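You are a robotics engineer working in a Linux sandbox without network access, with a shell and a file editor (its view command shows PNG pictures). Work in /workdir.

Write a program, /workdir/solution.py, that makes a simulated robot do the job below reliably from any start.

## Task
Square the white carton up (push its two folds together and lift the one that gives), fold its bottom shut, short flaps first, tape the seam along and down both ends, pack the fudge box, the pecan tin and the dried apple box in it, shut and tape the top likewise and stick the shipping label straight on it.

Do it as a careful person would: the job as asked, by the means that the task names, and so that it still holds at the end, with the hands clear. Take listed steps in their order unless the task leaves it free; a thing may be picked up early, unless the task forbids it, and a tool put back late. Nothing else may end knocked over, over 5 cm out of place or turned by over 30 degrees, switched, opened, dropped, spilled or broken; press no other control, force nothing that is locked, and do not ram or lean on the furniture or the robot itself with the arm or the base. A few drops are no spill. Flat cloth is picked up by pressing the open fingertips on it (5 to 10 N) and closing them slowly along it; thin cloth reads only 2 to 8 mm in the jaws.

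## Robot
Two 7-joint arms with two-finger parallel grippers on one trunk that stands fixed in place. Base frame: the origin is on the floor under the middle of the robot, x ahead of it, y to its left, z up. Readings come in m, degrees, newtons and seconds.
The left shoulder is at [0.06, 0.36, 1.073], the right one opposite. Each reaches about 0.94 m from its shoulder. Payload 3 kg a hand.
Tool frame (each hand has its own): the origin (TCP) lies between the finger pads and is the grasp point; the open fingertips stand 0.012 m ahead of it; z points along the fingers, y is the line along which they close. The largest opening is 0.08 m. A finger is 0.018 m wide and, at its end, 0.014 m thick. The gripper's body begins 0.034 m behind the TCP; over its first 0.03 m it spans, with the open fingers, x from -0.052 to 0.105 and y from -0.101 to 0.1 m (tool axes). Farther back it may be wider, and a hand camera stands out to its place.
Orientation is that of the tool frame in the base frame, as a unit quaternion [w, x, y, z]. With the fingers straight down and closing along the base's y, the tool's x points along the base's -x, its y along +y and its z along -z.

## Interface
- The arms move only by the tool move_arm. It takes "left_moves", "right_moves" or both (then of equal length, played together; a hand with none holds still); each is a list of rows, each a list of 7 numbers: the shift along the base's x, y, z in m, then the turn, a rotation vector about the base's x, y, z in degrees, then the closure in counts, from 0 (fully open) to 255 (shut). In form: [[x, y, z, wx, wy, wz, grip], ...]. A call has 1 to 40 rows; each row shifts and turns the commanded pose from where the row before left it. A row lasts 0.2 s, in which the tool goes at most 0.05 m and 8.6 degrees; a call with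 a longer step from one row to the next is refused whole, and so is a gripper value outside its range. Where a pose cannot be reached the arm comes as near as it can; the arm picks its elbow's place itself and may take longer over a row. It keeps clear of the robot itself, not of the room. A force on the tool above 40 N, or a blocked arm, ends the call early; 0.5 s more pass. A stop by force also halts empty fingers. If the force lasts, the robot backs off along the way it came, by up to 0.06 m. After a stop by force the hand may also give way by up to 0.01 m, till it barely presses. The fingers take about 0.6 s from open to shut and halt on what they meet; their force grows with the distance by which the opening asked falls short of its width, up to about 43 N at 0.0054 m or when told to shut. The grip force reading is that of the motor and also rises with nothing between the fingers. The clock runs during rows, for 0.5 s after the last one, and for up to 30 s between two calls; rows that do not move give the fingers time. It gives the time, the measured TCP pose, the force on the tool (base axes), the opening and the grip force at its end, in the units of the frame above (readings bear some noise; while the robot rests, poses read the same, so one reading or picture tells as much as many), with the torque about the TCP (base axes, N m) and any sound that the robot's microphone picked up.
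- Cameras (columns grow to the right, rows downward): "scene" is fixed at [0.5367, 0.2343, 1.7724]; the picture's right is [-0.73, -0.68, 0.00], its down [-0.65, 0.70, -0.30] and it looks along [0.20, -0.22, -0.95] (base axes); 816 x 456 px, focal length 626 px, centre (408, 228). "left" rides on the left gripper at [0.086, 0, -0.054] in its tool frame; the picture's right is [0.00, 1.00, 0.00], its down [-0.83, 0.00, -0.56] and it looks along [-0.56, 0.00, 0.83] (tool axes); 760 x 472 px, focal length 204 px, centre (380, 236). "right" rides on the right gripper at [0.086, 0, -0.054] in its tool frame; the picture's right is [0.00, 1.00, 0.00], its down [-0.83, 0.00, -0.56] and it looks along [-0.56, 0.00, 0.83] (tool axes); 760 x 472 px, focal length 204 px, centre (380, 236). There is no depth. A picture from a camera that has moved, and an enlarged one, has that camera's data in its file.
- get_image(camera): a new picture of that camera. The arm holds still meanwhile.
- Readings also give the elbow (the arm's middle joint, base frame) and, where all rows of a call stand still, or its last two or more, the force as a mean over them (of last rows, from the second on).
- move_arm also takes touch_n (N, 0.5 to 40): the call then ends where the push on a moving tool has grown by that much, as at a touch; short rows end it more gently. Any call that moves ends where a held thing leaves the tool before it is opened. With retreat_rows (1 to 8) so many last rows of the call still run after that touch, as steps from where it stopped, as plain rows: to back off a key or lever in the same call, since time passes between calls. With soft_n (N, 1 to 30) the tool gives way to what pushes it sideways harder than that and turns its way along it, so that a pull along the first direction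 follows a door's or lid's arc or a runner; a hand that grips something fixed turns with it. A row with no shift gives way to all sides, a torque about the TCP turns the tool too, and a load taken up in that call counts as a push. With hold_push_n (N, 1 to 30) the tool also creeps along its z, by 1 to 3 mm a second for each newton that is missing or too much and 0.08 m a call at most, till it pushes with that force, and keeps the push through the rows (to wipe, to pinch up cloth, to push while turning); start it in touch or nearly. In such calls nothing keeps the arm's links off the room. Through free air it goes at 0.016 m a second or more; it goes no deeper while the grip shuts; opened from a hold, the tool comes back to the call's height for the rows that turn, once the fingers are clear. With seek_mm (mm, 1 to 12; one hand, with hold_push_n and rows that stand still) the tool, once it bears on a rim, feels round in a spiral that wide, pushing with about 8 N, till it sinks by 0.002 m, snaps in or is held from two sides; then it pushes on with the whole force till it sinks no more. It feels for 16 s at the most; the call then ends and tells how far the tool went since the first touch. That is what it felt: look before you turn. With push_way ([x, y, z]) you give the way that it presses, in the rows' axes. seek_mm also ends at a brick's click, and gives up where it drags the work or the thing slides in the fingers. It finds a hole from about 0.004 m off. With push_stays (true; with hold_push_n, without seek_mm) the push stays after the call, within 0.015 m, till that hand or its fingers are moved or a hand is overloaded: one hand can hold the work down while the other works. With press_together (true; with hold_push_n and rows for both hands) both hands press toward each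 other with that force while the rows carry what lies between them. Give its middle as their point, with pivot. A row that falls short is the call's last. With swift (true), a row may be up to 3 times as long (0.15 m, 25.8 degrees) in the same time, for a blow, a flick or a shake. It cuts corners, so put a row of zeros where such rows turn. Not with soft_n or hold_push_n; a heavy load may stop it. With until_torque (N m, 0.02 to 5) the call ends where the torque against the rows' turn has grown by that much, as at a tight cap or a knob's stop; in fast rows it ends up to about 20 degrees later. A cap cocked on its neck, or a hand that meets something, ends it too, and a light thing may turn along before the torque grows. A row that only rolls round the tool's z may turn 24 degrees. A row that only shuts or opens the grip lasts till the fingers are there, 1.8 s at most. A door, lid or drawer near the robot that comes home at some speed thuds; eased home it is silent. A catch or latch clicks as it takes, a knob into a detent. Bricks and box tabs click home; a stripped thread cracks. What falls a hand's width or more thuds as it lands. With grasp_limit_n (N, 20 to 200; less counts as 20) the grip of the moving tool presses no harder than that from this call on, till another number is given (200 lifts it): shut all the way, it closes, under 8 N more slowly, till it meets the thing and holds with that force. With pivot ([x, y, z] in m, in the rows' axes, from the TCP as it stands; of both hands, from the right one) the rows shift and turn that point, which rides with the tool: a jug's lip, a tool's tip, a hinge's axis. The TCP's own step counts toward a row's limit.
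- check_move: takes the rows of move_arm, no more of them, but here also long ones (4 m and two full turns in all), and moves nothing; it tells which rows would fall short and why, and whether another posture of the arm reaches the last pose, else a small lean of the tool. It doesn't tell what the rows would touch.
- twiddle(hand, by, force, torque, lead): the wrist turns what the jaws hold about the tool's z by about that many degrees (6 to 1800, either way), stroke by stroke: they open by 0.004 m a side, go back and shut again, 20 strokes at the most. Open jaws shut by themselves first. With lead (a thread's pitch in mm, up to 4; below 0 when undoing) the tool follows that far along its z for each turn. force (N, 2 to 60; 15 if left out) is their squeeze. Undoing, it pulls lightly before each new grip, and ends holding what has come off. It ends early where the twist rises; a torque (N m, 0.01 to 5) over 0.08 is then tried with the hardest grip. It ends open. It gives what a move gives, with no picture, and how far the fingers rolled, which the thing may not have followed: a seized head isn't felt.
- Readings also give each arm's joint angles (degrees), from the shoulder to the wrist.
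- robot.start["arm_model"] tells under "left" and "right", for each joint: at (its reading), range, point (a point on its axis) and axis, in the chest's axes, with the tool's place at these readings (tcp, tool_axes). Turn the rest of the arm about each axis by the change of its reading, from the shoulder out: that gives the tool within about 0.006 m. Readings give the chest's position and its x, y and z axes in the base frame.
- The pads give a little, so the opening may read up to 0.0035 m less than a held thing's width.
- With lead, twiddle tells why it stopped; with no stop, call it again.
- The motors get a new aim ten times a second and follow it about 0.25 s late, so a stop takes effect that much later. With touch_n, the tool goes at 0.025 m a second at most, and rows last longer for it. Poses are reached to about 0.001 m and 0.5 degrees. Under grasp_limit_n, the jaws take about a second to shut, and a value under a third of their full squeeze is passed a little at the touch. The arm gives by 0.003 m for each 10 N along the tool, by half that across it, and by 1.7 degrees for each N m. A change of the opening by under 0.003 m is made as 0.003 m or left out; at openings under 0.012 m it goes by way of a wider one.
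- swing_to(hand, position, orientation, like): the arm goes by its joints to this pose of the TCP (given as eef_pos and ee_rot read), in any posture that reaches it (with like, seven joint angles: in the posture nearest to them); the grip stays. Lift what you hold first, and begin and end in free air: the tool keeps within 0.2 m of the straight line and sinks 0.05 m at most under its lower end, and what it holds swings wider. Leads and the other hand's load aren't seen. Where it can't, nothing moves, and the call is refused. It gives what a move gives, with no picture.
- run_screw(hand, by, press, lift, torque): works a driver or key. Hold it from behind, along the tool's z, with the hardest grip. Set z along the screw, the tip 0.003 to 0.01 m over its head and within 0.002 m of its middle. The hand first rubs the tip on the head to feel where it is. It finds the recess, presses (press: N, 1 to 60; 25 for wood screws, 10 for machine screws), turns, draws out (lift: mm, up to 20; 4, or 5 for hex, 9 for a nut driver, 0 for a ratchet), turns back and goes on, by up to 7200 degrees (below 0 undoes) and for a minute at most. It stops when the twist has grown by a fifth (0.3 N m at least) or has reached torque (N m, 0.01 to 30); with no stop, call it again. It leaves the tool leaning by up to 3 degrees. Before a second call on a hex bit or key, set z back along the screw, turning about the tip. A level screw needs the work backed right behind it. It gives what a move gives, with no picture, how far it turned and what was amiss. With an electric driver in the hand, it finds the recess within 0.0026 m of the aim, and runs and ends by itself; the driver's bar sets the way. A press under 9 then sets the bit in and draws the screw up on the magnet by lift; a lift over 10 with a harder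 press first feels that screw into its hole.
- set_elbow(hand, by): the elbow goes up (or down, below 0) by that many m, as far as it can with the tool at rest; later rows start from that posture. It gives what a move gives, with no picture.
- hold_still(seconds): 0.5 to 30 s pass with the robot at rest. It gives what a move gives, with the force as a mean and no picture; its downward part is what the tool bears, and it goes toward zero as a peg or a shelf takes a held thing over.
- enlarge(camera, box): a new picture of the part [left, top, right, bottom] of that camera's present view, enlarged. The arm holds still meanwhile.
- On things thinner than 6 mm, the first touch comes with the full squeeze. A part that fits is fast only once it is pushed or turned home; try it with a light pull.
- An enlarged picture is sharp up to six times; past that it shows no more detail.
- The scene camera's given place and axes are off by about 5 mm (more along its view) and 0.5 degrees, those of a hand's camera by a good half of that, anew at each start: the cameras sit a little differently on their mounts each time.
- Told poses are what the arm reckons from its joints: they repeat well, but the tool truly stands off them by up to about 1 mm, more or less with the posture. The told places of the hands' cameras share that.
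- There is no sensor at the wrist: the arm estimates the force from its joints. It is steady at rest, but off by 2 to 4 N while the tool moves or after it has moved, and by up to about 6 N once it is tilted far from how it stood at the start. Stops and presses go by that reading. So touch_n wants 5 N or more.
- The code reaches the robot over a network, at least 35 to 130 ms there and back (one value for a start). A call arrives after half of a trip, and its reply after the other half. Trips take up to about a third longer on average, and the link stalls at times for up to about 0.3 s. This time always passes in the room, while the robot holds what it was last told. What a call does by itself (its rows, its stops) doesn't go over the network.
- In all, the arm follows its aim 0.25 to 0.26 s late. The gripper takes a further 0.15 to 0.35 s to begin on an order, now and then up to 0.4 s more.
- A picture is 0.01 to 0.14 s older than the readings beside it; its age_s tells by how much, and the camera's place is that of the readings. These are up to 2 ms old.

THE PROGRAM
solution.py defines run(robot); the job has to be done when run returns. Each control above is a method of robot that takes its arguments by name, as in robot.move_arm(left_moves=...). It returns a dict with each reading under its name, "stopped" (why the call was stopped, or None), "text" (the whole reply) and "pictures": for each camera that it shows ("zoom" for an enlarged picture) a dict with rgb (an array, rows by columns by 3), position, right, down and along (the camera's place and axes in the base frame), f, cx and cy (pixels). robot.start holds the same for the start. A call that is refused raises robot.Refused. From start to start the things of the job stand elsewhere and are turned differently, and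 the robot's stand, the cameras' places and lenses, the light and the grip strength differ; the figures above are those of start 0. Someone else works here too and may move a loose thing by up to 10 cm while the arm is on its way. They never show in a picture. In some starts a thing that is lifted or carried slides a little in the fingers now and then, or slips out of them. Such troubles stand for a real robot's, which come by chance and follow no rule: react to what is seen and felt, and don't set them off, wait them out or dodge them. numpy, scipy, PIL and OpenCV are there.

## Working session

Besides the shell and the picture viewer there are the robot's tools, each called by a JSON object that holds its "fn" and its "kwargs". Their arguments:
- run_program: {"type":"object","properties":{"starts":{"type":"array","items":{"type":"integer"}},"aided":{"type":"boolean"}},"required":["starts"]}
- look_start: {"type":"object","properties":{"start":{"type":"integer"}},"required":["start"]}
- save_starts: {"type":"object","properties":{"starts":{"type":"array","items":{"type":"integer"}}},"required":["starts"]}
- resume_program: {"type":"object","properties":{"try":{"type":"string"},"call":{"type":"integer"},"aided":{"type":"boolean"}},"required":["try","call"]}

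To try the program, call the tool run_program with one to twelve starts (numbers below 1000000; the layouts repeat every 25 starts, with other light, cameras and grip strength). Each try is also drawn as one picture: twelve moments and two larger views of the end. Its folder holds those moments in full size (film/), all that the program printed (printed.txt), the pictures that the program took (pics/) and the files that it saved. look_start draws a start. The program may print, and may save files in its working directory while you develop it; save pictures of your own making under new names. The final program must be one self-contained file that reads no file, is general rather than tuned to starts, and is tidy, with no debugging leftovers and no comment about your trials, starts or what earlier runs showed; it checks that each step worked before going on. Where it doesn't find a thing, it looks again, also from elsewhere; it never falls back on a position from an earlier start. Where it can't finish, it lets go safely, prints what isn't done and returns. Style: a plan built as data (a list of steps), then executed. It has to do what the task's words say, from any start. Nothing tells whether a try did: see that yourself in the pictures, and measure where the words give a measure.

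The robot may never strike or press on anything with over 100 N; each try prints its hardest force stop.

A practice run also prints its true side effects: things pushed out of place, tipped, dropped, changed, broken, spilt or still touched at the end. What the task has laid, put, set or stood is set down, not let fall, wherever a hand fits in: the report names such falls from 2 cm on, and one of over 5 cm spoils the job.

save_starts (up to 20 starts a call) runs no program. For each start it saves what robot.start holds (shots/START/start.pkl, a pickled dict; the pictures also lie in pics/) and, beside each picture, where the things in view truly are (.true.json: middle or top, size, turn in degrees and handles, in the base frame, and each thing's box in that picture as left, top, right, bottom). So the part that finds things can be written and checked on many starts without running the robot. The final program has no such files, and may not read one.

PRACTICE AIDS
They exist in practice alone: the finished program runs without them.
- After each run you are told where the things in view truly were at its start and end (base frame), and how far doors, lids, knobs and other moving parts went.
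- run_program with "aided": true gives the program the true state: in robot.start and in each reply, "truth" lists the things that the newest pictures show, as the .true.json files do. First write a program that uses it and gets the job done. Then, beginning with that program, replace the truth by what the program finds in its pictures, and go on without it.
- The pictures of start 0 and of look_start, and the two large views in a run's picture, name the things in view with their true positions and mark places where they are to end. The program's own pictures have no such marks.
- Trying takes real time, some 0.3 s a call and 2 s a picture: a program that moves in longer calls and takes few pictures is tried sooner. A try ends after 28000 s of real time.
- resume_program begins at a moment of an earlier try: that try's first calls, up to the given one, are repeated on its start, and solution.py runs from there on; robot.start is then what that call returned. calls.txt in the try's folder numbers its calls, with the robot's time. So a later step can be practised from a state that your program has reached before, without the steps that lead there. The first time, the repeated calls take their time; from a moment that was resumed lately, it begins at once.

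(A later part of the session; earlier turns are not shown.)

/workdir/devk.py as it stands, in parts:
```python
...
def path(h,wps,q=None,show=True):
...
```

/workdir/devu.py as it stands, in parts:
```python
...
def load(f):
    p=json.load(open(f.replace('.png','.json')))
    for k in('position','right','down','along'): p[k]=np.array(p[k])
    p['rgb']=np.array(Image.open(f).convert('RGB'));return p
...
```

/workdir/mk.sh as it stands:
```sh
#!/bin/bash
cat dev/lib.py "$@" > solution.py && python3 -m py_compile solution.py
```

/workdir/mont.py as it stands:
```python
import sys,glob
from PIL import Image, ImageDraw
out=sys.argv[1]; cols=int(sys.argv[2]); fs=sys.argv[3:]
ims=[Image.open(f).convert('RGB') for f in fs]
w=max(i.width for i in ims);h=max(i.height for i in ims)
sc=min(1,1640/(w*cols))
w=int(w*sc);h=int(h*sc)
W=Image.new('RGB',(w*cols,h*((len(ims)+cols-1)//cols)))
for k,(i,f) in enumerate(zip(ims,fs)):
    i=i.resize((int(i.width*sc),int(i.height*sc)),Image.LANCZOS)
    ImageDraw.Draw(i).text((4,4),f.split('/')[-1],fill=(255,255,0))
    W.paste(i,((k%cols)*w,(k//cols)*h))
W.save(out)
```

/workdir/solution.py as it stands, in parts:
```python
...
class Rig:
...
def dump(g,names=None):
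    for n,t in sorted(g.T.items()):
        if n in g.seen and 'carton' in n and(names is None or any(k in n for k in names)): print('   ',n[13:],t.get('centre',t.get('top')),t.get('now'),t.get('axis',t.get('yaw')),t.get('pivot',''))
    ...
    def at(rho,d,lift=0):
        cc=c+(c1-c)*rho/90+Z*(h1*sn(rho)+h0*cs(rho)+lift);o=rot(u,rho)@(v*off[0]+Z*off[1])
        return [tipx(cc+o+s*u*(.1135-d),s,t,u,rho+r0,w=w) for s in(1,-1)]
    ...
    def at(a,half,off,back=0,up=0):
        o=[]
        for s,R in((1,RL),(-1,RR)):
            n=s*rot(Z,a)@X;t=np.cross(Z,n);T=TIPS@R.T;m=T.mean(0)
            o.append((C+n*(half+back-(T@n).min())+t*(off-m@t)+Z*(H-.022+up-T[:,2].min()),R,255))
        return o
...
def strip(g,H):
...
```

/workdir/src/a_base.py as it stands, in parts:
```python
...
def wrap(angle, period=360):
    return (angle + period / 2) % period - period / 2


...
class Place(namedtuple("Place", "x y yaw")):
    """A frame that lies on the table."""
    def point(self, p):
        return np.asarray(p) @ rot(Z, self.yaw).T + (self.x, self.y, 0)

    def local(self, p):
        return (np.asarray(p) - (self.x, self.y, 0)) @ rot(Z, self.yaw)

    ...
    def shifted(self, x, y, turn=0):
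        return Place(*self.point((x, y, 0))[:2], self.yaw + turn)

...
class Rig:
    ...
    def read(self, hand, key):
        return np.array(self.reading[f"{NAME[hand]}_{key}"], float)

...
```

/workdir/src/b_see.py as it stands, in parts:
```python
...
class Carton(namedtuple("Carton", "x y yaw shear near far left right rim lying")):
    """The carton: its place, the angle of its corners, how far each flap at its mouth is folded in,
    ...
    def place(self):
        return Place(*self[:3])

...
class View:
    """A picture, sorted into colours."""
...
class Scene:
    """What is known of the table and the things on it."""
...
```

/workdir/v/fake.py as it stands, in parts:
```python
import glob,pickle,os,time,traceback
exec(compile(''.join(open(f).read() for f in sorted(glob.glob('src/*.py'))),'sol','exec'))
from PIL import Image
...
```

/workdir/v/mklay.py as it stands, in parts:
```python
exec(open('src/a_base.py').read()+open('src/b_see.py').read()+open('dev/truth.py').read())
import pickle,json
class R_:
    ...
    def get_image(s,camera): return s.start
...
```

```bash
cd /workdir && cat dev/st.py | cut -c1-260
```

```text
def tipx(p,s,t,u,rho=0,e=None,w=.03):
    """hand on side s (+1 left,-1 right) leaning out by t; tip edge e at p"""
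    R=rot(u,rho)@tool(-Z*cs(t)-s*u*sn(t),-s*u);return (p-R@np.array([.009 if e is None else e,0,.012]),R,G(w))
def dump(g,names=None):
    for n,t in sorted(g.T.items()):
        if n in g.seen and 'carton' in n and(names is None or any(k in n for k in names)): print('   ',n[13:],t.get('centre',t.get('top')),t.get('now'),t.get('axis',t.get('yaw')),t.get('pivot',''))
def turn(g,c,u,h0,h1,off,c1=None,t=65,r0=-55,w=.036):
    """c: centre on the table; half extents: h0 up now, h1 along v now; off=(v,z) of the grip from the centre"""
    v=np.cross(u,Z);c1=c if c1 is None else c1
    def at(rho,d,lift=0):
        cc=c+(c1-c)*rho/90+Z*(h1*sn(rho)+h0*cs(rho)+lift);o=rot(u,rho)@(v*off[0]+Z*off[1])
        return [tipx(cc+o+s*u*(.1135-d),s,t,u,rho+r0,w=w) for s in(1,-1)]
    return at
def both(g,ps,**kw): return g.go(left=[p[0] for p in ps],right=[p[1] for p in ps],**kw)
def press(p,n,R,w,f=0):
    """pose in which the finger tips (f=0 both, +-1 one) touch the plane through p with outward normal n"""
    ys=[sg*(w/2+k) for sg in((1,-1) if f==0 else (f,)) for k in(0,.014)]
    c=np.array([[x,y,.0115] for x in(-.009,.009) for y in ys])@R.T;m=c.mean(0)
    return (p-m+n*(m@n-(c@n).min()),R,G(w))
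def lean(s,t,u,rho=0): return rot(u,rho)@tool(-Z*cs(t)-s*u*sn(t),Z*sn(t)-s*u*cs(t))
def box(g):
    l,r=[np.array(g.T[f'white carton {n} wall']['centre']) for n in('left','right')]
    u=l-r;u[2]=0;u=unit(u);u*=np.sign(u[1]);C=(l+r)/2;C[2]=TZ;v=np.cross(u,Z)
    return u,v,lambda a,b,c:C+a*u+b*v+c*Z
def where(g):
    u,v,P=box(g);print('      at',P(0,0,0)[:2],round(math.degrees(math.atan2(-u[0],u[1])),1))
def edge(p,R,e,w,f=0):
    """pose with the tip's edge x=e of finger f (0: between both) at p"""
    return (p-R@np.array([e,f*(w/2+.007),.0115]),R,G(w))
def short(g,H,pre=58):
    u,v,P=box(g)
    def sf(s,a,back=0,r=.036,t=70,w=.05):
        d=Z*cs(a)-s*u*sn(a);n=s*u*cs(a)+Z*sn(a);R=lean(s,t,u)
        p,_,k=edge(P(s*.11,0,H-.003)+d*r+n*(.0035+back),R,-.009,w)
        return (p+n*max(0,-.018*(R[:,0]@n)),R,k)
    both(g,[[tipx(P(s*.15,0,H+.03),s,70,u) for s in(1,-1)],[sf(1,pre,.015),sf(-1,0,.012)]],v=.03)
    if pre: g.go(left=[sf(1,b) for b in np.linspace(pre,105,6)]+[sf(1,105,-.007)],v=.006);g.show('left down');where(g)
    A=np.linspace(0,105,15)
    g.go(left=None if pre else [sf(1,b) for b in A],right=[sf(-1,b) for b in A]+[sf(-1,105,-.006)],v=.006);g.show('right down');where(g)
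    u,v,P=box(g)
    Rb=rot(u,18)@tool(-Z,-v)
    g.go(left=[sf(1,b,.004) for b in(90,60)]+[tipx(P(.13,0,H+.09),1,50,u)],v=.02)
    at=lambda a,z:edge(P(a,.005,H+z),Rb,-.009,.08)
    g.fly(left=[at(.07,.1),at(.02,.06)]);print(J(g,'left'))
    g.go(left=[at(.016,.04),at(.004,.015),at(0,-.004)],v=.008);g.show('left holds');where(g);g.zoom(P(0,0,H),.25)
    u,v,P=box(g)
    g.go(right=[sf(-1,90,.01),tipx(P(-.15,-.02,H+.045),-1,75,u,w=.05)],v=.02)
def long(g,H):
    u,v,P=box(g)
    def pin(s,a,w,out=0,r=.058):
        Q=rot(u,-s*a);R=Q@lean(s,85,u)
        return (P(s*(.096+out),s*.075,H+.0005)+Q@(Z*r+s*v*.00175),R,G(w))
    g.go(right=[pin(-1,0,.05,.05),pin(-1,0,.05)],v=.02);g.go(right=pin(-1,0,0));g.show('near pinched');print(g.r['right_gripper_width'],g.r['right_grasp_force'],J(g,'right'));where(g)
    g.go(right=[pin(-1,a,0) for a in range(5,41,5)],v=.01,w=5);g.show('near 40');where(g);g.zoom(P(0,0,H),.25)
    p,R=g.cmd['left']
    g.go(left=[(p-R[:,2]*.11,R,G(.05))],v=.03);g.show('left up')
    g.go(right=[pin(-1,a,0) for a in range(45,76,5)],v=.01,w=5);g.show('near 75');where(g)
    u,v,P=box(g)
    g.fly(left=[tipx(P(.17,.05,H+.13),1,60,u,w=.05),pin(1,0,.05,.05)]);g.go(left=pin(1,0,.05),v=.02);g.go(left=pin(1,0,0));g.show('far pinched');print(g.r['left_gripper_width'],J(g,'left'));where(g)
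    g.go(left=[pin(1,a,0) for a in range(5,76,5)],v=.01,w=5);g.show('far 75');where(g);g.zoom(P(0,0,H),.25)
    both(g,[[pin(s,a,0) for s in(1,-1)] for a in(65,55,42)],v=.015)
    both(g,[[pin(s,42,.03) for s in(1,-1)]]);both(g,[[pin(s,42,.03,.05) for s in(1,-1)]],v=.015);g.show('free');where(g)
def hold(g,H,s=-1,a=.085,t=55):
    h='left' if s>0 else 'right';u,v,P=box(g);R=lean(s,t,u);r=.066
    at=lambda z,w,o=0:edge(P(s*(a+o),0,H+z),R,-.009,w)
    g.go(**{h:[at(.09,.08,.05),at(.075,.08)]},v=.03);g.go(**{h:at(.056,.08)},v=.008)
    A=list(range(38,91,4))
    g.go(**{h:[at(r*cs(b)+.0035*sn(b),2*(.075-r*sn(min(90,b+6))+.0035*cs(b+6))) for b in A]+[at(-.001,.018)]},v=.003);g.show('holds');where(g)
ROLL=np.array([.235,-.034,0])
def take_gun(g,s=35,a0=.035):
    g.fly(left=(np.array([.5,.52,1.1]),DOWN));g.pic('left');t=g.T['blue tape gun'];print(t)
    a=rot(Z,t['yaw'])@X;H=np.array(t['handles'][0])+a*a0-Z*.002;R=gun_tool(a,Z,s)
    g.fly(left=[(H+Z*.2-a*.05,tool(-Z,a),0),(H-R[:,2]*.1,R)]);print(J(g,'left'))
    g.go(left=(H,R),v=.02);g.go(left=(None,None,255));g.wait(.5);print(g.r['left_gripper_width'],g.r['left_grasp_force'])
    g.go(left=(H+Z*.3,R),v=.03);g.pic('left');print(g.T['blue tape gun'],H+Z*.3)
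def gunp(p,T,lam,s=35,a0=.035):
    a=-Z*cs(lam)-T*sn(lam);b=-T*cs(lam)+Z*sn(lam);c=np.cross(a,b)
    return (p-a*(ROLL[0]-a0)-b*ROLL[1]-c*.002,gun_tool(a,c,s))
TIPS=np.array([[x,y*k,z] for x in(-.009,.009) for k in(1,-1) for y,z in((.014,.0115),(.014,-.008))])
def spin(g,H,C,yaw):
    RL=lean(1,25,Y);RR=rot(Z,-30)@lean(-1,35,Y)
    def at(a,half,off,back=0,up=0):
        o=[]
        for s,R in((1,RL),(-1,RR)):
            n=s*rot(Z,a)@X;t=np.cross(Z,n);T=TIPS@R.T;m=T.mean(0)
            o.append((C+n*(half+back-(T@n).min())+t*(off-m@t)+Z*(H-.022+up-T[:,2].min()),R,255))
        return o
    for half,off in((.0785,.085),(.1135,.052)):
        p=at(yaw,half,off,.015,.06);g.fly(left=p[0],right=p[1]);print(J(g,'left'),J(g,'right'))
        both(g,[at(yaw,half,off,.015)],v=.02)
        both(g,[at(yaw+a,half,off) for a in range(0,91,5)],v=.012);print(J(g,'left'),J(g,'right'),g.F('left'),g.F('right'))
        both(g,[at(yaw+90,half,off,.012),at(yaw+90,half,off,.015,.06)],v=.02);g.pic('scene');g.show('spun');where(g)
def grip_end(p,s,u,r,t,w):
    R=rot(u,r)@lean(s,t,u);e=.009*np.sign(90-t);x0=rot(u,r)@Z
    return (p+x0*e-R@np.array([e,0,.0115]),R,G(w))
def flip(g,H,C1):
    u,v,P=box(g);w=.05;C0=P(0,0,0)
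    def at(rho,d,z): 
        c=C0+(C1-C0)*rho/180
        return [grip_end(c+Z*z+s*u*(.1135-d),s,u,rho-180,90+25*cs(rho),w) for s in(1,-1)]
    z0=.098;z1=H+.0035-z0
    p=at(180,-.06,.22);g.fly(left=p[0],right=p[1])
    both(g,[at(r,-.06,.22) for r in range(172,-1,-8)]+[at(0,-.02,z0)],v=.03,w=8.5);print(J(g,'left'),J(g,'right'))
    both(g,[at(0,0,z0),at(0,.006,z0)],v=.004);g.show('squeezed');g.zoom(P(0,0,.1),.3)
    for z in(.103,.108,.115,.125,.14,.155,.17):
        both(g,[at(0,.006,z)],v=.005);print(z,g.T['white carton inside']['top'],g.F('left'),g.F('right'),g.pose('left')[0],repr(g.r['text'].split('clock')[0]))
    if g.T['white carton inside']['top'][2]<.96: return
    both(g,[at(r,.006,.17+.03*sn(r)) for r in range(6,91,6)],v=.02,w=7);g.show('half');g.zoom(P(0,0,.1),.3);print(J(g,'left'),J(g,'right'))
    both(g,[at(r,.006,.17+.03*sn(r)) for r in range(96,181,6)]+[at(180,.006,z1+.015)],v=.02,w=7);g.show('over');dump(g,['wall'])
    both(g,[at(180,.006,z1)],v=.004);g.show('down');dump(g,['wall'])
    both(g,[at(180,-.003,z1)],v=.004);both(g,[at(180,-.04,z1+.05)],v=.02);g.show('released');where(g);g.zoom(P(0,0,.1),.3);dump(g)
def lay_down(g):
    u,v,P=box(g);w=.02
    def at(rho,d,lift=0):
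        c=P(0,0,.0785*sn(rho)+.09*cs(rho)+lift)+rot(u,rho)@(-v*.05+Z*.06)
        return [grip_end(c+s*u*(.1135-d),s,u,rho-60,81,w) for s in(1,-1)]
    p=at(0,-.03,.05);g.fly(left=p[0],right=p[1]);both(g,[at(0,-.012)],v=.03);both(g,[at(0,.007)],v=.004)
    both(g,[at(0,.007,.008)]+[at(r,.007,.008) for r in range(6,91,6)],v=.012,w=6);g.show('laid');dump(g,['wall']);print(J(g,'left'),J(g,'right'))
    both(g,[at(90,.007,.001),at(90,-.003,.001)],v=.004);both(g,[at(90,-.03,.0),at(90,-.04,.1)],v=.03);g.pic('scene');g.show('released');dump(g,['wall'])
def stand_up(g,top=.1795):
    u,v,P=box(g);C=P(0,-.0357,0)
    def at(rho,w,out=0,dz=0):
        Q=rot(u,rho-90);R=Q@lean(1,40,u)
        return (C+Z*(.0785*cs(rho)+top/2*sn(rho)+dz)+Q@(u*.06+v*.0768+Z*(top/2-.011))-R[:,2]*out,R,G(w))
    g.fly(left=[at(0,.04,.06,.08),at(0,.04,.04)]);print(J(g,'left'));g.go(left=at(0,.04),v=.02);g.go(left=at(0,0));print(g.r['left_gripper_width']);g.zoom(P(0,0,.1),.3)
    g.go(left=[at(r,0,0,.004) for r in range(0,46,5)],v=.015,w=5);g.show('45');dump(g,['wall']);print(J(g,'left'))
    g.go(left=[at(r,0,0,.004) for r in range(50,91,5)]+[at(90,0,0,.001)],v=.015,w=5);g.show('90');dump(g,['wall']);print(J(g,'left'))
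    g.go(left=at(90,.03,0,.001));g.go(left=at(90,.03,.06));g.zoom(P(0,0,.1),.3);g.show('up');dump(g)
def short_out(g,H,top=120):
    u,v,P=box(g)
    def at(a,back=0,r=.058):
        return [edge(P(s*.11,0,H-.005)+(Z*cs(a)+s*u*sn(a))*r+(Z*sn(a)-s*u*cs(a))*(back+.006*cs(min(90,a*3))),lean(s,20,u),-.009,.04) for s in(1,-1)]
    p=at(0,.015,.11);g.fly(left=p[0],right=p[1]);both(g,[at(0,.012)],v=.02);last=0
    for a in(30,60,90,105,top):
        both(g,[at(b) for b in range(last,a+1,5)],v=.008);last=a;g.show(f'out {a}')
    both(g,[at(b) for b in range(top,50,-15)]+[at(50,.06)],v=.02);g.zoom(P(0,0,.1),.3);g.show('free');where(g)
def long_out(g,H):
    u,v,P=box(g)
    def pin(s,a,w,out=0,up=0,r=.058):
        Q=rot(u,-s*a);R=Q@lean(s,70,u)
        return (P(s*(.096+out),s*.075,H+.0005+up)+Q@(Z*r+s*v*.00175),R,G(w))
    both(g,[[pin(s,0,.04,o,z) for s in(1,-1)] for o,z in((.04,.07),(.03,.03),(0,0))],v=.02);both(g,[[pin(s,0,0) for s in(1,-1)]]);g.show('pinched')
    for A in(range(-5,-41,-5),range(-45,-76,-5)):
        both(g,[[pin(s,a,0) for s in(1,-1)] for a in A],v=.01,w=5);g.show('out');print(J(g,'left'),J(g,'right'))
    both(g,[[pin(s,a,0) for s in(1,-1)] for a in(-65,-55,-42)],v=.015)
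    both(g,[[pin(s,-42,.03) for s in(1,-1)]]);both(g,[[pin(s,-42,.03,o,z) for s in(1,-1)] for o,z in((.04,.01),(.06,.1))],v=.02);g.zoom(P(0,0,.1),.3);g.show('free');where(g)
def pack(g,name,width,height,au,z_floor,off):
    t=g.T[name];c=np.array(t['centre']);u,v,P=box(g);ph=28
    d=rot(Z,t['yaw']+(90 if 'apple' in name else 0))@X;d=d*np.sign(d[0])
    if 'tin' in name: d=v
    RR=lambda d:tool(-Z*cs(ph)+d*sn(ph),d);R=RR(d);zt=height-.006;p=c+d*off;p[2]=TZ+zt
    g.fly(right=[(p+Z*.22,R,0),(p+Z*.06,R,0)]);print(J(g,'right'));g.go(right=(p,R),v=.02);g.go(right=(p,R,255),grasp_limit_n=20);g.wait(.5);print(name,g.r['right_gripper_width'],g.r['right_grasp_force'],g.F('right'))
    R1=RR(v);g.fly(right=[(p+Z*.22,R),(P(au,.008,.25),R1)]);print(J(g,'right'),g.F('right'));z=z_floor+zt
    g.go(right=[(P(au,.01,z+.05),R1),(P(au,.017,z+.02),R1)],v=.015);g.show('low');g.zoom(P(0,0,.1),.25)
    g.go(right=(P(au,.017,z+.001),R1),v=.005);g.show('set');print(g.T[name],J(g,'right'))
    g.go(right=(None,None,G(width+.012)));g.go(right=[(P(au,.017,z+.02),R1),(P(au,.01,z+.05),R1),(P(au,0,.25),R1)],v=.02);g.pic('right');g.show('out');print(g.T[name])
def short_in(g,H,a0):
    u,v,P=box(g)
    def sf(s,a,back=0,t=70,w=.05):
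        r=np.interp(a,[-65,0],[.056,.036]);d=Z*cs(a)-s*u*sn(a);n=s*u*cs(a)+Z*sn(a);R=lean(s,t,u)
        p,_,k=edge(P(s*.11,0,H-.003)+d*r+n*(.0035+back),R,-.009,w)
        return (p+n*max(0,-.018*(R[:,0]@n)),R,k)
    p=[sf(s,a0,.008) for s in(1,-1)];g.fly(left=(p[0][0]+u*.03+Z*.1,)+p[0][1:],right=(p[1][0]-u*.03+Z*.1,)+p[1][1:])
    both(g,[[(q[0]+s*u*.03+Z*.01,)+q[1:] for s,q in zip((1,-1),p)],p],v=.03)
    both(g,[[sf(s,b) for s in(1,-1)] for b in np.linspace(a0,105,24)]+[[sf(s,105,-.006) for s in(1,-1)]],v=.008);g.show('both down');where(g)
    u,v,P=box(g);Rb=rot(u,18)@tool(-Z,-v)
    g.go(left=[sf(1,b,.004) for b in(90,60)]+[tipx(P(.13,0,H+.09),1,50,u)],v=.02)
    at=lambda a,z:edge(P(a,.005,H+z),Rb,-.009,.08)
    g.fly(left=[at(.07,.1),at(.02,.06)]);print(J(g,'left'))
    g.go(left=[at(.016,.04),at(.004,.015),at(0,-.004)],v=.008);g.show('left holds');where(g)
    g.go(right=[sf(-1,90,.01),tipx(P(-.15,-.02,H+.045),-1,75,u,w=.05)],v=.02)
def long_in(g,H,an,af,t=72):
    u,v,P=box(g)
    def pin(s,a,w,out=0,r=.058):
        Q=rot(u,-s*a);R=Q@lean(s,t,u)
        return (P(s*(.096+out),s*.075,H+.0005)+Q@(Z*r+s*v*.00175),R,G(w))
    g.go(right=[pin(-1,an,.05,.05),pin(-1,an,.05)],v=.02);g.go(right=pin(-1,an,0),grasp_limit_n=200);g.show('near pinched')
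    g.go(right=[pin(-1,a,0) for a in np.linspace(an,40,15)],v=.01,w=5);g.show('near 40');where(g)
    p,R=g.cmd['left'];g.go(left=[(p-R[:,2]*.11,R,G(.05))],v=.03)
    g.go(right=[pin(-1,a,0) for a in range(45,76,5)],v=.01,w=5);g.show('near 75');where(g);print(J(g,'right'))
    u,v,P=box(g)
    g.fly(left=[tipx(P(.17,.05,H+.13),1,60,u,w=.05),pin(1,af,.05,.05)]);g.go(left=pin(1,af,.05),v=.02);g.go(left=pin(1,af,0));print(g.r['left_gripper_width'],J(g,'left'))
    g.go(left=[pin(1,a,0) for a in np.linspace(af,78,22)],v=.01,w=5);g.show('far 75');where(g);g.zoom(P(0,0,H),.25)
    both(g,[[pin(s,a,0) for s in(1,-1)] for a in(65,55,42)],v=.015)
    both(g,[[pin(s,42,.03) for s in(1,-1)]]);both(g,[[pin(s,42,.03,.05) for s in(1,-1)]],v=.015);g.show('free');where(g)
S,A0,C0=30,.028,.006
def gp2(p,T,lam):
    a=-Z*cs(lam)-T*sn(lam);b=-T*cs(lam)+Z*sn(lam);c=np.cross(a,b)
    return (p-a*(ROLL[0]-A0)-b*ROLL[1]+c*C0,gun_tool(a,c,S))
def strip(g,H):
    u,v,P=box(g);gp=lambda a,z,lam:gp2(P(a,0,H+z),u,lam)
    g.swing('left',*gp(.2,.12,40),like=[-60,-50,75,110,70,30,0]);print(J(g,'left'))
    g.go(left=[gp(-.008,.06,38),gp(-.008,.03,38)]);print(J(g,'left'),g.F('right'))
    def sh(t): print(t,(g.F('left')-F0).round(1),np.round(np.array(g.r['left_wrist_torque'])-T0,2),g.F('right'),repr(g.r['text'].split('clock')[0]))
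    g.go(left=gp(-.008,.025,38),v=.002);F0=g.F('left');T0=np.array(g.r['left_wrist_torque']);z=.025
    while z>.003:
        z-=.002;g.go(left=gp(-.008,z,38),v=.002);sh(f'z {z:.3f}')
        if (g.F('left')-F0)[2]>6.5: break
    g.go(left=[gp(.07,z,38),gp(.106,z,50)],v=.006,w=4);sh('edge');where(g)
    g.go(left=[gp(.110+.012*sn(k),z*cs(k),50+k*15/90) for k in range(0,91,15)],v=.004,w=4);sh('corner');where(g)
    g.go(left=gp(.121,-.015,65),v=.004);sh('wall 15');where(g)
    g.go(left=gp(.121,-.045,65),v=.005);sh('wall 45');where(g);print(J(g,'left'))
    for lam in(50,42,35,28):
        o=max(0,.0288*sn(47-lam));g.go(left=gp(.121+o*.7,-.045,lam),v=.01,w=3);sh(f'lam {lam}')
    g.go(left=gp(.17,-.045,28),v=.008);sh('away');g.go(left=gp(.25,.08,30),v=.03);where(g);print(J(g,'left'))
```

```bash
cd /workdir && cat > dev/truth.py <<'E'
def true_places(T):
    o={}
    for n,t in T.items():
        if n in GOODS: o[n]=Place(*t['centre'][:2],t['yaw']+90*(n==APPLE))
        if n=='blue tape gun': o[GUN]=Place(*t['handles'][0][:2],t['yaw']).shifted(.123,.0256)
        if n=='label feeder': o[FEEDER]=Place(*t['centre'][:2],t['yaw']+90).shifted(-.0255,0)
    return o
def true_carton(T,g):
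    c=lambda n:T.get('white carton '+n)
    if not(c('left wall') and c('right wall') and c('back wall')): return None
    L,R,B=[np.array(c(n+' wall')['centre'])-TABLE_TOP for n in('left','right','back')];C=(L+R)/2;ax=np.array(c('left wall')['axis'])
    yaw=math.degrees(math.atan2(-(L-R)[0],(L-R)[1]));yaw=g.yaw+wrap(yaw-g.yaw,180);P=Place(C[0],C[1],yaw);lying=abs(ax[2])<.7
    d=P.local(B)-P.local(C);k=d[2] if lying else d[0];shear=math.degrees(math.atan2(abs(k),-d[1]*np.sign(k)))
    now=c('left wall')['now'];shear=now if abs(now-shear)<abs(180-now-shear) else 180-now
    f=dict(near=g.near,far=g.far,left=g.left,right=g.right)
    for n,t in T.items():
        if 'flap' not in n: continue
        p=P.local(np.array(t['pivot'])-TABLE_TOP)-P.local(C)
        if lying: p=vec(p[2],p[1],-p[0])
        if p[2]<0: continue
        f[('left' if p[1]>0 else 'right') if abs(p[1])>.09 else ('far' if p[0]>0 else 'near')]=t['now']
    if lying and g.rim==ON_BOTTOM: P=P.shifted(-.0357,0)
    return g.at(P,shear=shear,lying=bool(lying),**f)
E
cat > dev/hook.py <<'E'


# ================================================================ development hook
import builtins,pickle,base64,zlib,time,traceback,inspect
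np.set_printoptions(precision=3,suppress=True,linewidth=170)
_log=open('log.txt','w');_trace=open('trace.txt','w')
def print(*a,**k): builtins.print(*a,file=_log,flush=True);builtins.print('##',*a,file=_trace,flush=True)
def I(v): return '['+' '.join(f'{x:.0f}' for x in v)+']'
class Spy:
    def __init__(s,robot): s.r=robot;s.start=robot.start;s.Refused=robot.Refused;s.T={};s.n=CFG.get('call',0);s.clock=0;s.last=robot.start
    def __getattr__(s,name):
        def call(**k):
            r=getattr(s.r,name)(**k);s.n+=1
            if name in('move_arm','swing_to','hold_still','set_elbow'):
                s.T={};s.last=r;s.clock=r['clock']
                who=[f'{f.function}:{f.lineno}' for f in inspect.stack(0) if hasattr(Job,f.function)][:2]
                t=f"{s.n} {r['clock']:.0f}s {name[:2]} {'<'.join(who)}"
                for h in('left','right'):
                    if h+'_moves' in k or k.get('hand')==h or np.linalg.norm(r[h+'_force'])>7:
                        t+=f" |{h[0]} p{I((np.array(r[h+'_eef_pos'])-TABLE_TOP)*1000)} w{r[h+'_gripper_width']*1000:.1f} F{I(r[h+'_force'])} q{I(r[h+'_joint angles'])}"
                extra=r['text'].split('clock')[0].strip()
                builtins.print(t,extra[:200],file=_trace,flush=True)
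                if r['stopped'] or max(np.linalg.norm(r[h+'_force']) for h in('left','right'))>CFG.get('fmax',24): print('   !',t,r['stopped'] or '')
                if 'sound' in r['text']: print('   sound',s.n,who,[l for l in r['text'].split('\n') if 'sound' in l])
            for t in r.get('truth') or []:
                if name in('get_image','enlarge'): s.T[t['name']]=t
            return r
        return call
def plain(x):
    if isinstance(x,(Place,Carton,Pose)): return ('@'+type(x).__name__,tuple(x))
    if isinstance(x,dict): return {k:plain(v) for k,v in x.items() if k not in('pictures','truth')}
    return x
def rich(x):
    if isinstance(x,tuple) and x and isinstance(x[0],str) and x[0][0]=='@': return globals()[x[0][1:]](*x[1])
    if isinstance(x,dict): return {k:rich(v) for k,v in x.items()}
    return x
def scene_state(sc): return plain({k:v for k,v in vars(sc).items() if k!='rig'})
_init=View.__init__
def _view(s,picture,*a): _init(s,picture,*a);s.raw=(picture,*a)
View.__init__=_view
def save(sc,what,views,*args):
    spy=sc.rig.robot;raw=[({**v.raw[0],'rgb':cv2.imencode('.png',v.raw[0]['rgb'])[1]},*v.raw[1:]) for v in views]
    cams=[getattr(v,'camera',None) for v in views]
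    open(f'see_{spy.n:03d}_{what}.pk','wb').write(zlib.compress(pickle.dumps((STEP[0],scene_state(sc),raw,cams,[plain(a) for a in args],spy.T)),1))
_look=Scene.look
def look(sc,*cams):
    V=_look(sc,*cams)
    for v,c in zip(V,cams): v.camera=c
    return V
Scene.look=look
_seek=Scene.seek
def seek(sc,name,views,*a,**k):
    save(sc,name.split()[0],views,name);ok=_seek(sc,name,views,*a,**k);P=true_places(sc.rig.robot.T).get(name)
    if P is None: print(f'    see {name}',ok and np.array(sc.places[name]));return ok
    bad=not ok
    if ok:
        p=sc.places[name];e=np.r_[P.local(p.point((0,0,0)))[:2]*1000,wrap(p.yaw-P.yaw,KINDS[name].period)];bad=abs(e).max()>CFG.get('tol',9)
    print(f'    see {sc.rig.robot.n} {name}',I(e) if ok else 'MISSED','BAD'*bad)
    if CFG.get('truth')==1 or(CFG.get('truth') and bad): sc.places[name]=P._replace(yaw=wrap(P.yaw,KINDS[name].period));ok=True
    return ok
Scene.seek=seek
def compare(sc,c,extra=''):
    spy=sc.rig.robot;t=true_carton(spy.T,c)
    if t is None and spy.T: spy.get_image(camera='scene');t=true_carton(spy.T,c)
    if t is None: print('    carton',spy.n,np.array(c[:3]),I(c[3:8]),extra);return c
    e=np.r_[t.place.local(c.place.point((0,0,0)))[:2]*1000,np.array(c[2:8])-t[2:8]];bad=abs(e[:2]).max()>CFG.get('tol',9)-3 or abs(e[2])>3 or abs(e[3])>8 or abs(e[4:]).max()>25 or t.lying!=c.lying
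    print('    carton',spy.n,np.array(t[:3]),I(t[3:8]),'lying'*t.lying,'err',I(e),extra,'BAD'*int(bad))
    return t if CFG.get('truth')==1 or(CFG.get('truth') and bad) else c
_fit=Scene.fit_carton;_flat=Scene.seek_flat_carton;QUIET=[0];STEP=[0]
def fit(sc,views,guesses,*a,**k):
    if not QUIET[0]: save(sc,'carton',views,*guesses)
    c,m=_fit(sc,views,guesses,*a,**k)
    return (c,m) if QUIET[0] else (compare(sc,c,np.round(m,2)),m)
def flat(sc,views):
    save(sc,'flat',views);QUIET[0]=1;ok=_flat(sc,views);QUIET[0]=0
    if not ok:
        print('    flat carton MISSED')
        if not CFG.get('truth'): return ok
        sc.carton=Carton(0,0,0,2,0,0,0,0,ON_FLAPS,True)
    sc.carton=compare(sc,sc.carton);return True
Scene.fit_carton=fit;Scene.seek_flat_carton=flat
def zoom(job,half=.3):
    spy=job.rig.robot
    if not hasattr(job.rig,'sc'): job.rig.sc={k:v for k,v in spy.get_image(camera='scene')['pictures']['scene'].items() if k!='rgb'}
    pic=job.rig.sc;d=job.scene.carton.place.point((0,0,.1))+TABLE_TOP-pic['position'];z=d@pic['along']
    u,v=pic['cx']+pic['f']*(d@pic['right'])/z,pic['cy']+pic['f']*(d@pic['down'])/z;W,H=2*pic['cx'],2*pic['cy']
    w=min(pic['f']*half/z,W/2);h=w*H/W;u=np.clip(u,w,W-w);v=np.clip(v,h,H-h);spy.enlarge(camera='scene',box=[int(u-w),int(v-h),int(u+w),int(v+h)])
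def traced(index,step):
    def action(job,*a):
        spy=job.rig.robot;STEP[0]=index
        if index<CFG.get('first',0): return
        if CFG.get('state'):
            J,S,R=map(rich,pickle.loads(zlib.decompress(base64.b64decode(CFG.pop('state')))))
            vars(job).update(J);vars(job.scene).update(S);vars(job.rig).update(R)
        if index>CFG.get('last',99)+1: return
        st=(plain({k:v for k,v in vars(job).items() if k not in('rig','scene')}),scene_state(job.scene),plain({k:v for k,v in vars(job.rig).items() if k not in('robot','arms')}))
        pickle.dump((spy.n,plain(START[0]),base64.b64encode(zlib.compress(pickle.dumps(st)))),open(f'ck_{index}.pkl','wb'))
        if index>CFG.get('last',99): return
        print(f'{index} {step.what} @{spy.n} {spy.clock:.0f}s')
        try: return step.action(job,*a)
        except Exception as e: print('   TROUBLE',spy.n,repr(e) if isinstance(e,Trouble) else traceback.format_exc()[-700:]);raise
        finally:
            if job.scene.carton and CFG.get('zoom',1): zoom(job)
    return step._replace(action=action)
PLAN[:]=[traced(i,s) for i,s in enumerate(PLAN)]
_run=run;START=[0]
def run(robot):
    spy=Spy(robot)
    if CFG.get('start'): spy.start=pickle.loads(base64.b64decode(CFG['start']))
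    START[0]=spy.start
    try: _run(spy)
    except Exception: print(traceback.format_exc()[-900:]);builtins.print('EXC')
    print(f'end @{spy.n} {spy.clock:.0f}s')
E
cat > mk.py <<'E'
import sys,glob,pickle,base64,py_compile,os
cfg={k:eval(v) for k,v in(a.split('=') for a in sys.argv[1:] if '=' in a)}
s=''.join(open(f).read() for f in sorted(glob.glob('src/*.py')))
if 'final' not in sys.argv:
    if 'run' in cfg:
        d=glob.glob(f"runs/{cfg['run']:03d}_*")[0];n,start,state=pickle.load(open(f"{d}/ck_{cfg['first']}.pkl",'rb'))
        cfg.update(call=n,start=base64.b64encode(pickle.dumps(start)),state=state);print('resume',os.path.basename(d),'call',n)
    s+='\nCFG='+repr(cfg)+'\n'+open('dev/truth.py').read()+(open('dev/extra.py').read() if 'extra' in sys.argv else '')+open('dev/hook.py').read()
open('solution.py','w').write(s);py_compile.compile('solution.py',doraise=True)
E
python3 mk.py truth=2 && echo ok
```

```text
ok
```

{"fn": "run_program", "kwargs": {"starts": [37,1,3,4], "aided": true}}

```text
start 37: the program ran to its end; ended at 5 s after 6 calls; force stops 0; side effects: none; picture: runs/052_start37/film.png
truly, at the start (base frame, m): fudge box middle [0.677, -0.237, 0.758], turned 3.0 degrees; white carton inside top [0.643, 0.178, 0.818], turned -89.0 degrees; pecan tin middle [0.507, -0.434, 0.771], turned -43.0 degrees; dried apple box middle [0.642, -0.367, 0.76], turned -29.0 degrees; shipping label middle [0.803, -0.216, 0.815], turned -115.0 degrees; white carton left bottom flap middle [0.602, 0.213, 0.748], turned to 0.0 degrees (shut 90.0, open 0.0); white carton left wall middle [0.687, 0.214, 0.748], turned to 2.0 degrees (shut 90.0, open 0.0); white carton front bottom flap middle [0.599, 0.177, 0.742], turned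 to 0.0 degrees (shut 90.0, open 0.0); white carton left top flap middle [0.772, 0.216, 0.748], turned to 0.0 degrees (shut 90.0, open 0.0); white carton front top flap middle [0.776, 0.18, 0.742], turned to 0.0 degrees (shut 90.0, open 0.0); white carton back bottom flap middle [0.601, 0.027, 0.751], turned to 0.0 degrees (shut 90.0, open 0.0); white carton back wall middle [0.69, 0.029, 0.751], turned to 178.0 degrees (shut 90.0, open 0.0); white carton back top flap middle [0.779, 0.031, 0.751], turned to 0.0 degrees (shut 90.0, open 0.0)
truly, at the end (base frame, m): white carton middle [0.687, 0.179, 0.742], turned -89.0 degrees; fudge box middle [0.677, -0.237, 0.758], turned 3.0 degrees; white carton inside top [0.643, 0.178, 0.818], turned -89.0 degrees; pecan tin middle [0.507, -0.434, 0.771], turned -43.0 degrees; dried apple box middle [0.642, -0.367, 0.76], turned -29.0 degrees; shipping label middle [0.803, -0.216, 0.815], turned -115.0 degrees; label feeder middle [0.826, -0.227, 0.777], turned -115.0 degrees
truly, parts that move: white carton left bottom flap turns from 90 (shut) to 0 (open) degrees: 0 at the start, 0 to 0 on the way, 0 at the end; white carton left wall turns from 90 (shut) to 0 (open) degrees: 2 at the start, 2 to 2 on the way, 2 at the end; white carton front bottom flap turns from 90 (shut) to 0 (open) degrees: 0 at the start, 0 to 0 on the way, 0 at the end; white carton left top flap turns from 90 (shut) to 0 (open) degrees: 0 at the start, 0 to 0 on the way, 0 at the end; white carton front top flap turns from 90 (shut) to 0 (open) degrees: 0 at the start, 0 to 0 on the way, 0 at the end; white carton back bottom flap turns from 90 (shut) to 0 (open) degrees: 0 at the start, 0 to 0 on the way, 0 at the end; white carton back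 wall turns from 90 (shut) to 0 (open) degrees: 178 at the start, 178 to 178 on the way, 178 at the end; white carton back top flap turns from 90 (shut) to 0 (open) degrees: 0 at the start, 0 to 0 on the way, 0 at the end
EXC

start 1: the program ran to its end; ended at 5 s after 6 calls; force stops 0; side effects: none; picture: runs/052_start1/film.png
truly, at the start (base frame, m): fudge box middle [0.624, -0.191, 0.758], turned -143.0 degrees; white carton inside top [0.709, 0.248, 0.818], turned -92.0 degrees; pecan tin middle [0.819, -0.345, 0.771], turned 78.0 degrees; dried apple box middle [0.624, -0.34, 0.76], turned -170.0 degrees; shipping label middle [0.768, -0.2, 0.815], turned -109.0 degrees; label feeder middle [0.792, -0.209, 0.777], turned -109.0 degrees; white carton left bottom flap middle [0.67, 0.284, 0.748], turned to 0.0 degrees (shut 90.0, open 0.0); white carton front bottom flap middle [0.665, 0.249, 0.742], turned to 0.0 degrees (shut 90.0, open 0.0); white carton left wall middle [0.755, 0.282, 0.748], turned to 2.0 degrees (shut 90.0, open 0.0); white carton back bottom flap middle [0.66, 0.1, 0.751], turned to 0.0 degrees (shut 90.0, open 0.0); white carton right bottom flap middle [0.663, 0.064, 0.744], turned to -0.0 degrees (shut 90.0, open 0.0); white carton left top flap middle [0.84, 0.279, 0.748], turned to 0.0 degrees (shut 90.0, open 0.0); white carton right wall middle [0.748, 0.061, 0.744], turned to 2.0 degrees (shut 90.0, open 0.0); white carton back wall middle [0.749, 0.097, 0.751], turned to 178.0 degrees (shut 90.0, open 0.0); white carton front top flap middle [0.842, 0.244, 0.742], turned to 0.0 degrees (shut 90.0, open 0.0)
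truly, at the end (base frame, m): white carton middle [0.754, 0.247, 0.742], turned -92.0 degrees; fudge box middle [0.624, -0.191, 0.758], turned -143.0 degrees; white carton inside top [0.709, 0.248, 0.818], turned -92.0 degrees; pecan tin middle [0.819, -0.345, 0.771], turned 78.0 degrees; dried apple box middle [0.624, -0.34, 0.76], turned -170.0 degrees; shipping label middle [0.768, -0.2, 0.815], turned -109.0 degrees; label feeder middle [0.792, -0.209, 0.777], turned -109.0 degrees
truly, parts that move: white carton left bottom flap turns from 90 (shut) to 0 (open) degrees: 0 at the start, 0 to 0 on the way, 0 at the end; white carton front bottom flap turns from 90 (shut) to 0 (open) degrees: 0 at the start, 0 to 0 on the way, 0 at the end; white carton left wall turns from 90 (shut) to 0 (open) degrees: 2 at the start, 2 to 2 on the way, 2 at the end; white carton back bottom flap turns from 90 (shut) to 0 (open) degrees: 0 at the start, 0 to 0 on the way, 0 at the end; white carton right bottom flap turns from 90 (shut) to 0 (open) degrees: -0 at the start, -0 to -0 on the way, -0 at the end; white carton left top flap turns from 90 (shut) to 0 (open) degrees: 0 at the start, 0 to 0 on the way, 0 at the end; white carton right wall turns from 90 (shut) to 0 (open) degrees: 2 at the start, 2 to 2 on the way, 2 at the end; white carton back wall turns from 90 (shut) to 0 (open) degrees: 178 at the start, 178 to 178 on the way, 178 at the end
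EXC

start 3: the program ran to its end; ended at 6 s after 6 calls; force stops 0; side effects: none; picture: runs/052_start3/film.png
truly, at the start (base frame, m): fudge box middle [0.703, -0.184, 0.758], turned -90.0 degrees; white carton inside top [0.608, 0.314, 0.818], turned -81.0 degrees; pecan tin middle [0.62, -0.035, 0.771], turned -77.0 degrees; dried apple box middle [0.596, -0.154, 0.76], turned 66.0 degrees; shipping label middle [0.79, -0.132, 0.815], turned -90.0 degrees; white carton left bottom flap middle [0.563, 0.342, 0.748], turned to 0.0 degrees (shut 90.0, open 0.0); white carton front bottom flap middle [0.565, 0.307, 0.742], turned to 0.0 degrees (shut 90.0, open 0.0); white carton left wall middle [0.647, 0.355, 0.748], turned to 2.0 degrees (shut 90.0, open 0.0); white carton back bottom flap middle [0.587, 0.159, 0.751], turned to 0.0 degrees (shut 90.0, open 0.0); white carton back wall middle [0.675, 0.172, 0.751], turned to 178.0 degrees (shut 90.0, open 0.0); white carton left top flap middle [0.731, 0.368, 0.748], turned to 0.0 degrees (shut 90.0, open 0.0); white carton front top flap middle [0.74, 0.333, 0.742], turned to 0.0 degrees (shut 90.0, open 0.0); white carton right bottom flap middle [0.596, 0.125, 0.744], turned to -0.0 degrees (shut 90.0, open 0.0); white carton back top flap middle [0.763, 0.185, 0.751], turned to 0.0 degrees (shut 90.0, open 0.0); label feeder middle [0.816, -0.132, 0.777], turned -90.0 degrees; leaflet middle [0.983, 0.249, 0.873], turned -78.0 degrees
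truly, at the end (base frame, m): fudge box middle [0.703, -0.184, 0.758], turned -90.0 degrees; white carton inside top [0.608, 0.314, 0.818], turned -81.0 degrees; pecan tin middle [0.62, -0.035, 0.771], turned -77.0 degrees; dried apple box middle [0.596, -0.154, 0.76], turned 66.0 degrees; shipping label middle [0.79, -0.132, 0.815], turned -90.0 degrees; label feeder middle [0.816, -0.132, 0.777], turned -90.0 degrees; blue tape gun middle [0.762, 0.655, 0.769], turned -20.0 degrees; white carton left wall middle [0.647, 0.355, 0.748], turned to 2.0 degrees (shut 90.0, open 0.0); white carton left top flap middle [0.731, 0.368, 0.748], turned to 0.0 degrees (shut 90.0, open 0.0)
truly, parts that move: white carton left bottom flap turns from 90 (shut) to 0 (open) degrees: 0 at the start, 0 to 0 on the way, 0 at the end; white carton front bottom flap turns from 90 (shut) to 0 (open) degrees: 0 at the start, 0 to 0 on the way, 0 at the end; white carton left wall turns from 90 (shut) to 0 (open) degrees: 2 at the start, 2 to 2 on the way, 2 at the end; white carton back bottom flap turns from 90 (shut) to 0 (open) degrees: 0 at the start, 0 to 0 on the way, 0 at the end; white carton back wall turns from 90 (shut) to 0 (open) degrees: 178 at the start, 178 to 178 on the way, 178 at the end; white carton left top flap turns from 90 (shut) to 0 (open) degrees: 0 at the start, 0 to 0 on the way, 0 at the end; white carton front top flap turns from 90 (shut) to 0 (open) degrees: 0 at the start, 0 to 0 on the way, 0 at the end; white carton right bottom flap turns from 90 (shut) to 0 (open) degrees: -0 at the start, -0 to -0 on the way, -0 at the end
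EXC

start 4: the program ran to its end; ended at 5 s after 6 calls; force stops 0; side effects: none; picture: runs/052_start4/film.png
truly, at the start (base frame, m): fudge box middle [0.615, -0.163, 0.758], turned -93.0 degrees; white carton inside top [0.717, 0.188, 0.818], turned -97.0 degrees; pecan tin middle [0.81, -0.303, 0.771], turned -7.0 degrees; dried apple box middle [0.56, -0.269, 0.76], turned 176.0 degrees; shipping label middle [0.822, -0.202, 0.815], turned -97.0 degrees; white carton left bottom flap middle [0.681, 0.227, 0.748], turned to 0.0 degrees (shut 90.0, open 0.0); white carton front bottom flap middle [0.673, 0.193, 0.742], turned to 0.0 degrees (shut 90.0, open 0.0); white carton left wall middle [0.766, 0.218, 0.748], turned to 2.0 degrees (shut 90.0, open 0.0); white carton back bottom flap middle [0.656, 0.044, 0.751], turned to 0.0 degrees (shut 90.0, open 0.0); white carton right bottom flap middle [0.656, 0.009, 0.744], turned to -0.0 degrees (shut 90.0, open 0.0); white carton left top flap middle [0.85, 0.208, 0.748], turned to 0.0 degrees (shut 90.0, open 0.0); white carton back wall middle [0.744, 0.034, 0.751], turned to 178.0 degrees (shut 90.0, open 0.0); white carton front top flap middle [0.85, 0.172, 0.742], turned to 0.0 degrees (shut 90.0, open 0.0); label feeder middle [0.848, -0.205, 0.777], turned -97.0 degrees; white carton right wall middle [0.74, -0.001, 0.744], turned to 2.0 degrees (shut 90.0, open 0.0); blue tape gun middle [0.826, 0.491, 0.769], turned -12.0 degrees
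truly, at the end (base frame, m): white carton middle [0.761, 0.183, 0.742], turned -97.0 degrees; fudge box middle [0.615, -0.163, 0.758], turned -93.0 degrees; white carton inside top [0.717, 0.188, 0.818], turned -97.0 degrees; pecan tin middle [0.81, -0.303, 0.771], turned -7.0 degrees; dried apple box middle [0.56, -0.269, 0.76], turned 176.0 degrees; shipping label middle [0.822, -0.202, 0.815], turned -97.0 degrees; label feeder middle [0.848, -0.205, 0.777], turned -97.0 degrees; blue tape gun middle [0.826, 0.491, 0.769], turned -12.0 degrees
truly, parts that move: white carton left bottom flap turns from 90 (shut) to 0 (open) degrees: 0 at the start, 0 to 0 on the way, 0 at the end; white carton front bottom flap turns from 90 (shut) to 0 (open) degrees: 0 at the start, 0 to 0 on the way, 0 at the end; white carton left wall turns from 90 (shut) to 0 (open) degrees: 2 at the start, 2 to 2 on the way, 2 at the end; white carton back bottom flap turns from 90 (shut) to 0 (open) degrees: 0 at the start, 0 to 0 on the way, 0 at the end; white carton right bottom flap turns from 90 (shut) to 0 (open) degrees: -0 at the start, -0 to -0 on the way, -0 at the end; white carton left top flap turns from 90 (shut) to 0 (open) degrees: 0 at the start, 0 to 0 on the way, 0 at the end; white carton back wall turns from 90 (shut) to 0 (open) degrees: 178 at the start, 178 to 178 on the way, 178 at the end; white carton front top flap turns from 90 (shut) to 0 (open) degrees: 0 at the start, 0 to 0 on the way, 0 at the end
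EXC
```

```bash
cd /workdir && cat runs/052_start37/log.txt; ls runs/052_start37; cat runs/052_start37/trace.txt
```

```text
0 find the things @0 0s
    carton 4 [0.687 0.106 0.5  ] [2 0 0 0 0] 
    see tape gun [  0.949   0.39  -44.   ]
   TROUBLE 4 Traceback (most recent call last):
  File "solution.py", line 1475, in action
    try: return step.action(job,*a)
                ~~~~~~~~~~~^^^^^^^^
  File "solution.py", line 866, in survey
    missing = [name for name in KINDS if name not in scene.places and not scene.seek(name, views)]
                                                                          ~~~~~~~~~~^^^^^^^^^^^^^
  File "solution.py", line 1433, in seek
    print(f'    see {sc.rig.robot.n} {name}',I(e) if ok else 'MISSED','BAD'*bad)
                                                                      ~~~~~^~~~
TypeError: can't multiply sequence by non-int of type 'numpy.bool'

Traceback (most recent call last):
  File "solution.py", line 1486, in run
    try: _run(spy)
         ~~~~^^^^^
  File "solution.py", line 1345, in run
    step.action(job, *step.arguments)
    ~~~~~~~~~~~^^^^^^^^^^^^^^^^^^^^^^
  File "solution.py", line 1475, in action
    try: return step.action(job,*a)
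                ~~~~~~~~~~~^^^^^^^^
  File "solution.py", line 866, in survey
    missing = [name for name in KINDS if name not in scene.places and not scene.seek(name, views)]
                                                                          ~~~~~~~~~~^^^^^^^^^^^^^
  File "solution.py", line 1433, in seek
    print(f'    see {sc.rig.robot.n} {name}',I(e) if ok else 'MISSED','BAD'*bad)
                                                                      ~~~~~^~~~
TypeError: can't multiply sequence by non-int of type 'numpy.bool'

end @6 3s
calls.txt
ck_0.pkl
film
film.png
log.txt
pics
printed.txt
see_003_flat.pk
see_004_fudge.pk
see_004_tape.pk
solution.py
trace.txt
## 0 find the things @0 0s
1 3s mo travel:840<lookouts:857 |l p[659 520 420] w80.1 F[1 -2 -0] q[-15 20 -13 81 34 96 61] |r p[661 -200 420] w80.1 F[-0 0 -2] q[1 8 5 100 35 72 85] 
##     carton 4 [0.687 0.106 0.5  ] [2 0 0 0 0] 
##     see tape gun [  0.949   0.39  -44.   ]
##    TROUBLE 4 Traceback (most recent call last):
  File "solution.py", line 1475, in action
    try: return step.action(job,*a)
                ~~~~~~~~~~~^^^^^^^^
  File "solution.py", line 866, in survey
    missing = [name for name in KINDS if name not in scene.places and not scene.seek(name, views)]
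                                                                          ~~~~~~~~~~^^^^^^^^^^^^^
  File "solution.py", line 1433, in seek
    print(f'    see {sc.rig.robot.n} {name}',I(e) if ok else 'MISSED','BAD'*bad)
                                                                      ~~~~~^~~~
TypeError: can't multiply sequence by non-int of type 'numpy.bool'

## Traceback (most recent call last):
  File "solution.py", line 1486, in run
    try: _run(spy)
         ~~~~^^^^^
  File "solution.py", line 1345, in run
    step.action(job, *step.arguments)
    ~~~~~~~~~~~^^^^^^^^^^^^^^^^^^^^^^
  File "solution.py", line 1475, in action
    try: return step.action(job,*a)
                ~~~~~~~~~~~^^^^^^^^
  File "solution.py", line 866, in survey
    missing = [name for name in KINDS if name not in scene.places and not scene.seek(name, views)]
                                                                          ~~~~~~~~~~^^^^^^^^^^^^^
  File "solution.py", line 1433, in seek
    print(f'    see {sc.rig.robot.n} {name}',I(e) if ok else 'MISSED','BAD'*bad)
                                                                      ~~~~~^~~~
TypeError: can't multiply sequence by non-int of type 'numpy.bool'

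## end @6 3s
```

```bash
cd /workdir && python3 - <<'E'
import pickle,zlib
for f in['see_003_flat','see_004_fudge']:
    d=pickle.loads(zlib.decompress(open(f'runs/052_start37/{f}.pk','rb').read()));print(list(d[-1]))
E
ls runs/052_start37/pics; python3 mont.py v/a.png 2 runs/052_start37/pics/*left.png runs/052_start37/pics/*right.png
```

```text
['fudge box', 'white carton inside', 'pecan tin', 'dried apple box', 'shipping label', 'label feeder']
['fudge box', 'white carton inside', 'pecan tin', 'dried apple box', 'shipping label', 'label feeder']
000_left.json
000_left.png
000_right.json
000_right.png
000_scene.json
000_scene.png
002_left.json
002_left.png
003_right.json
003_right.png
004_scene.json
004_scene.png
005_scene.json
005_scene.png
006_zoom.json
006_zoom.png
```

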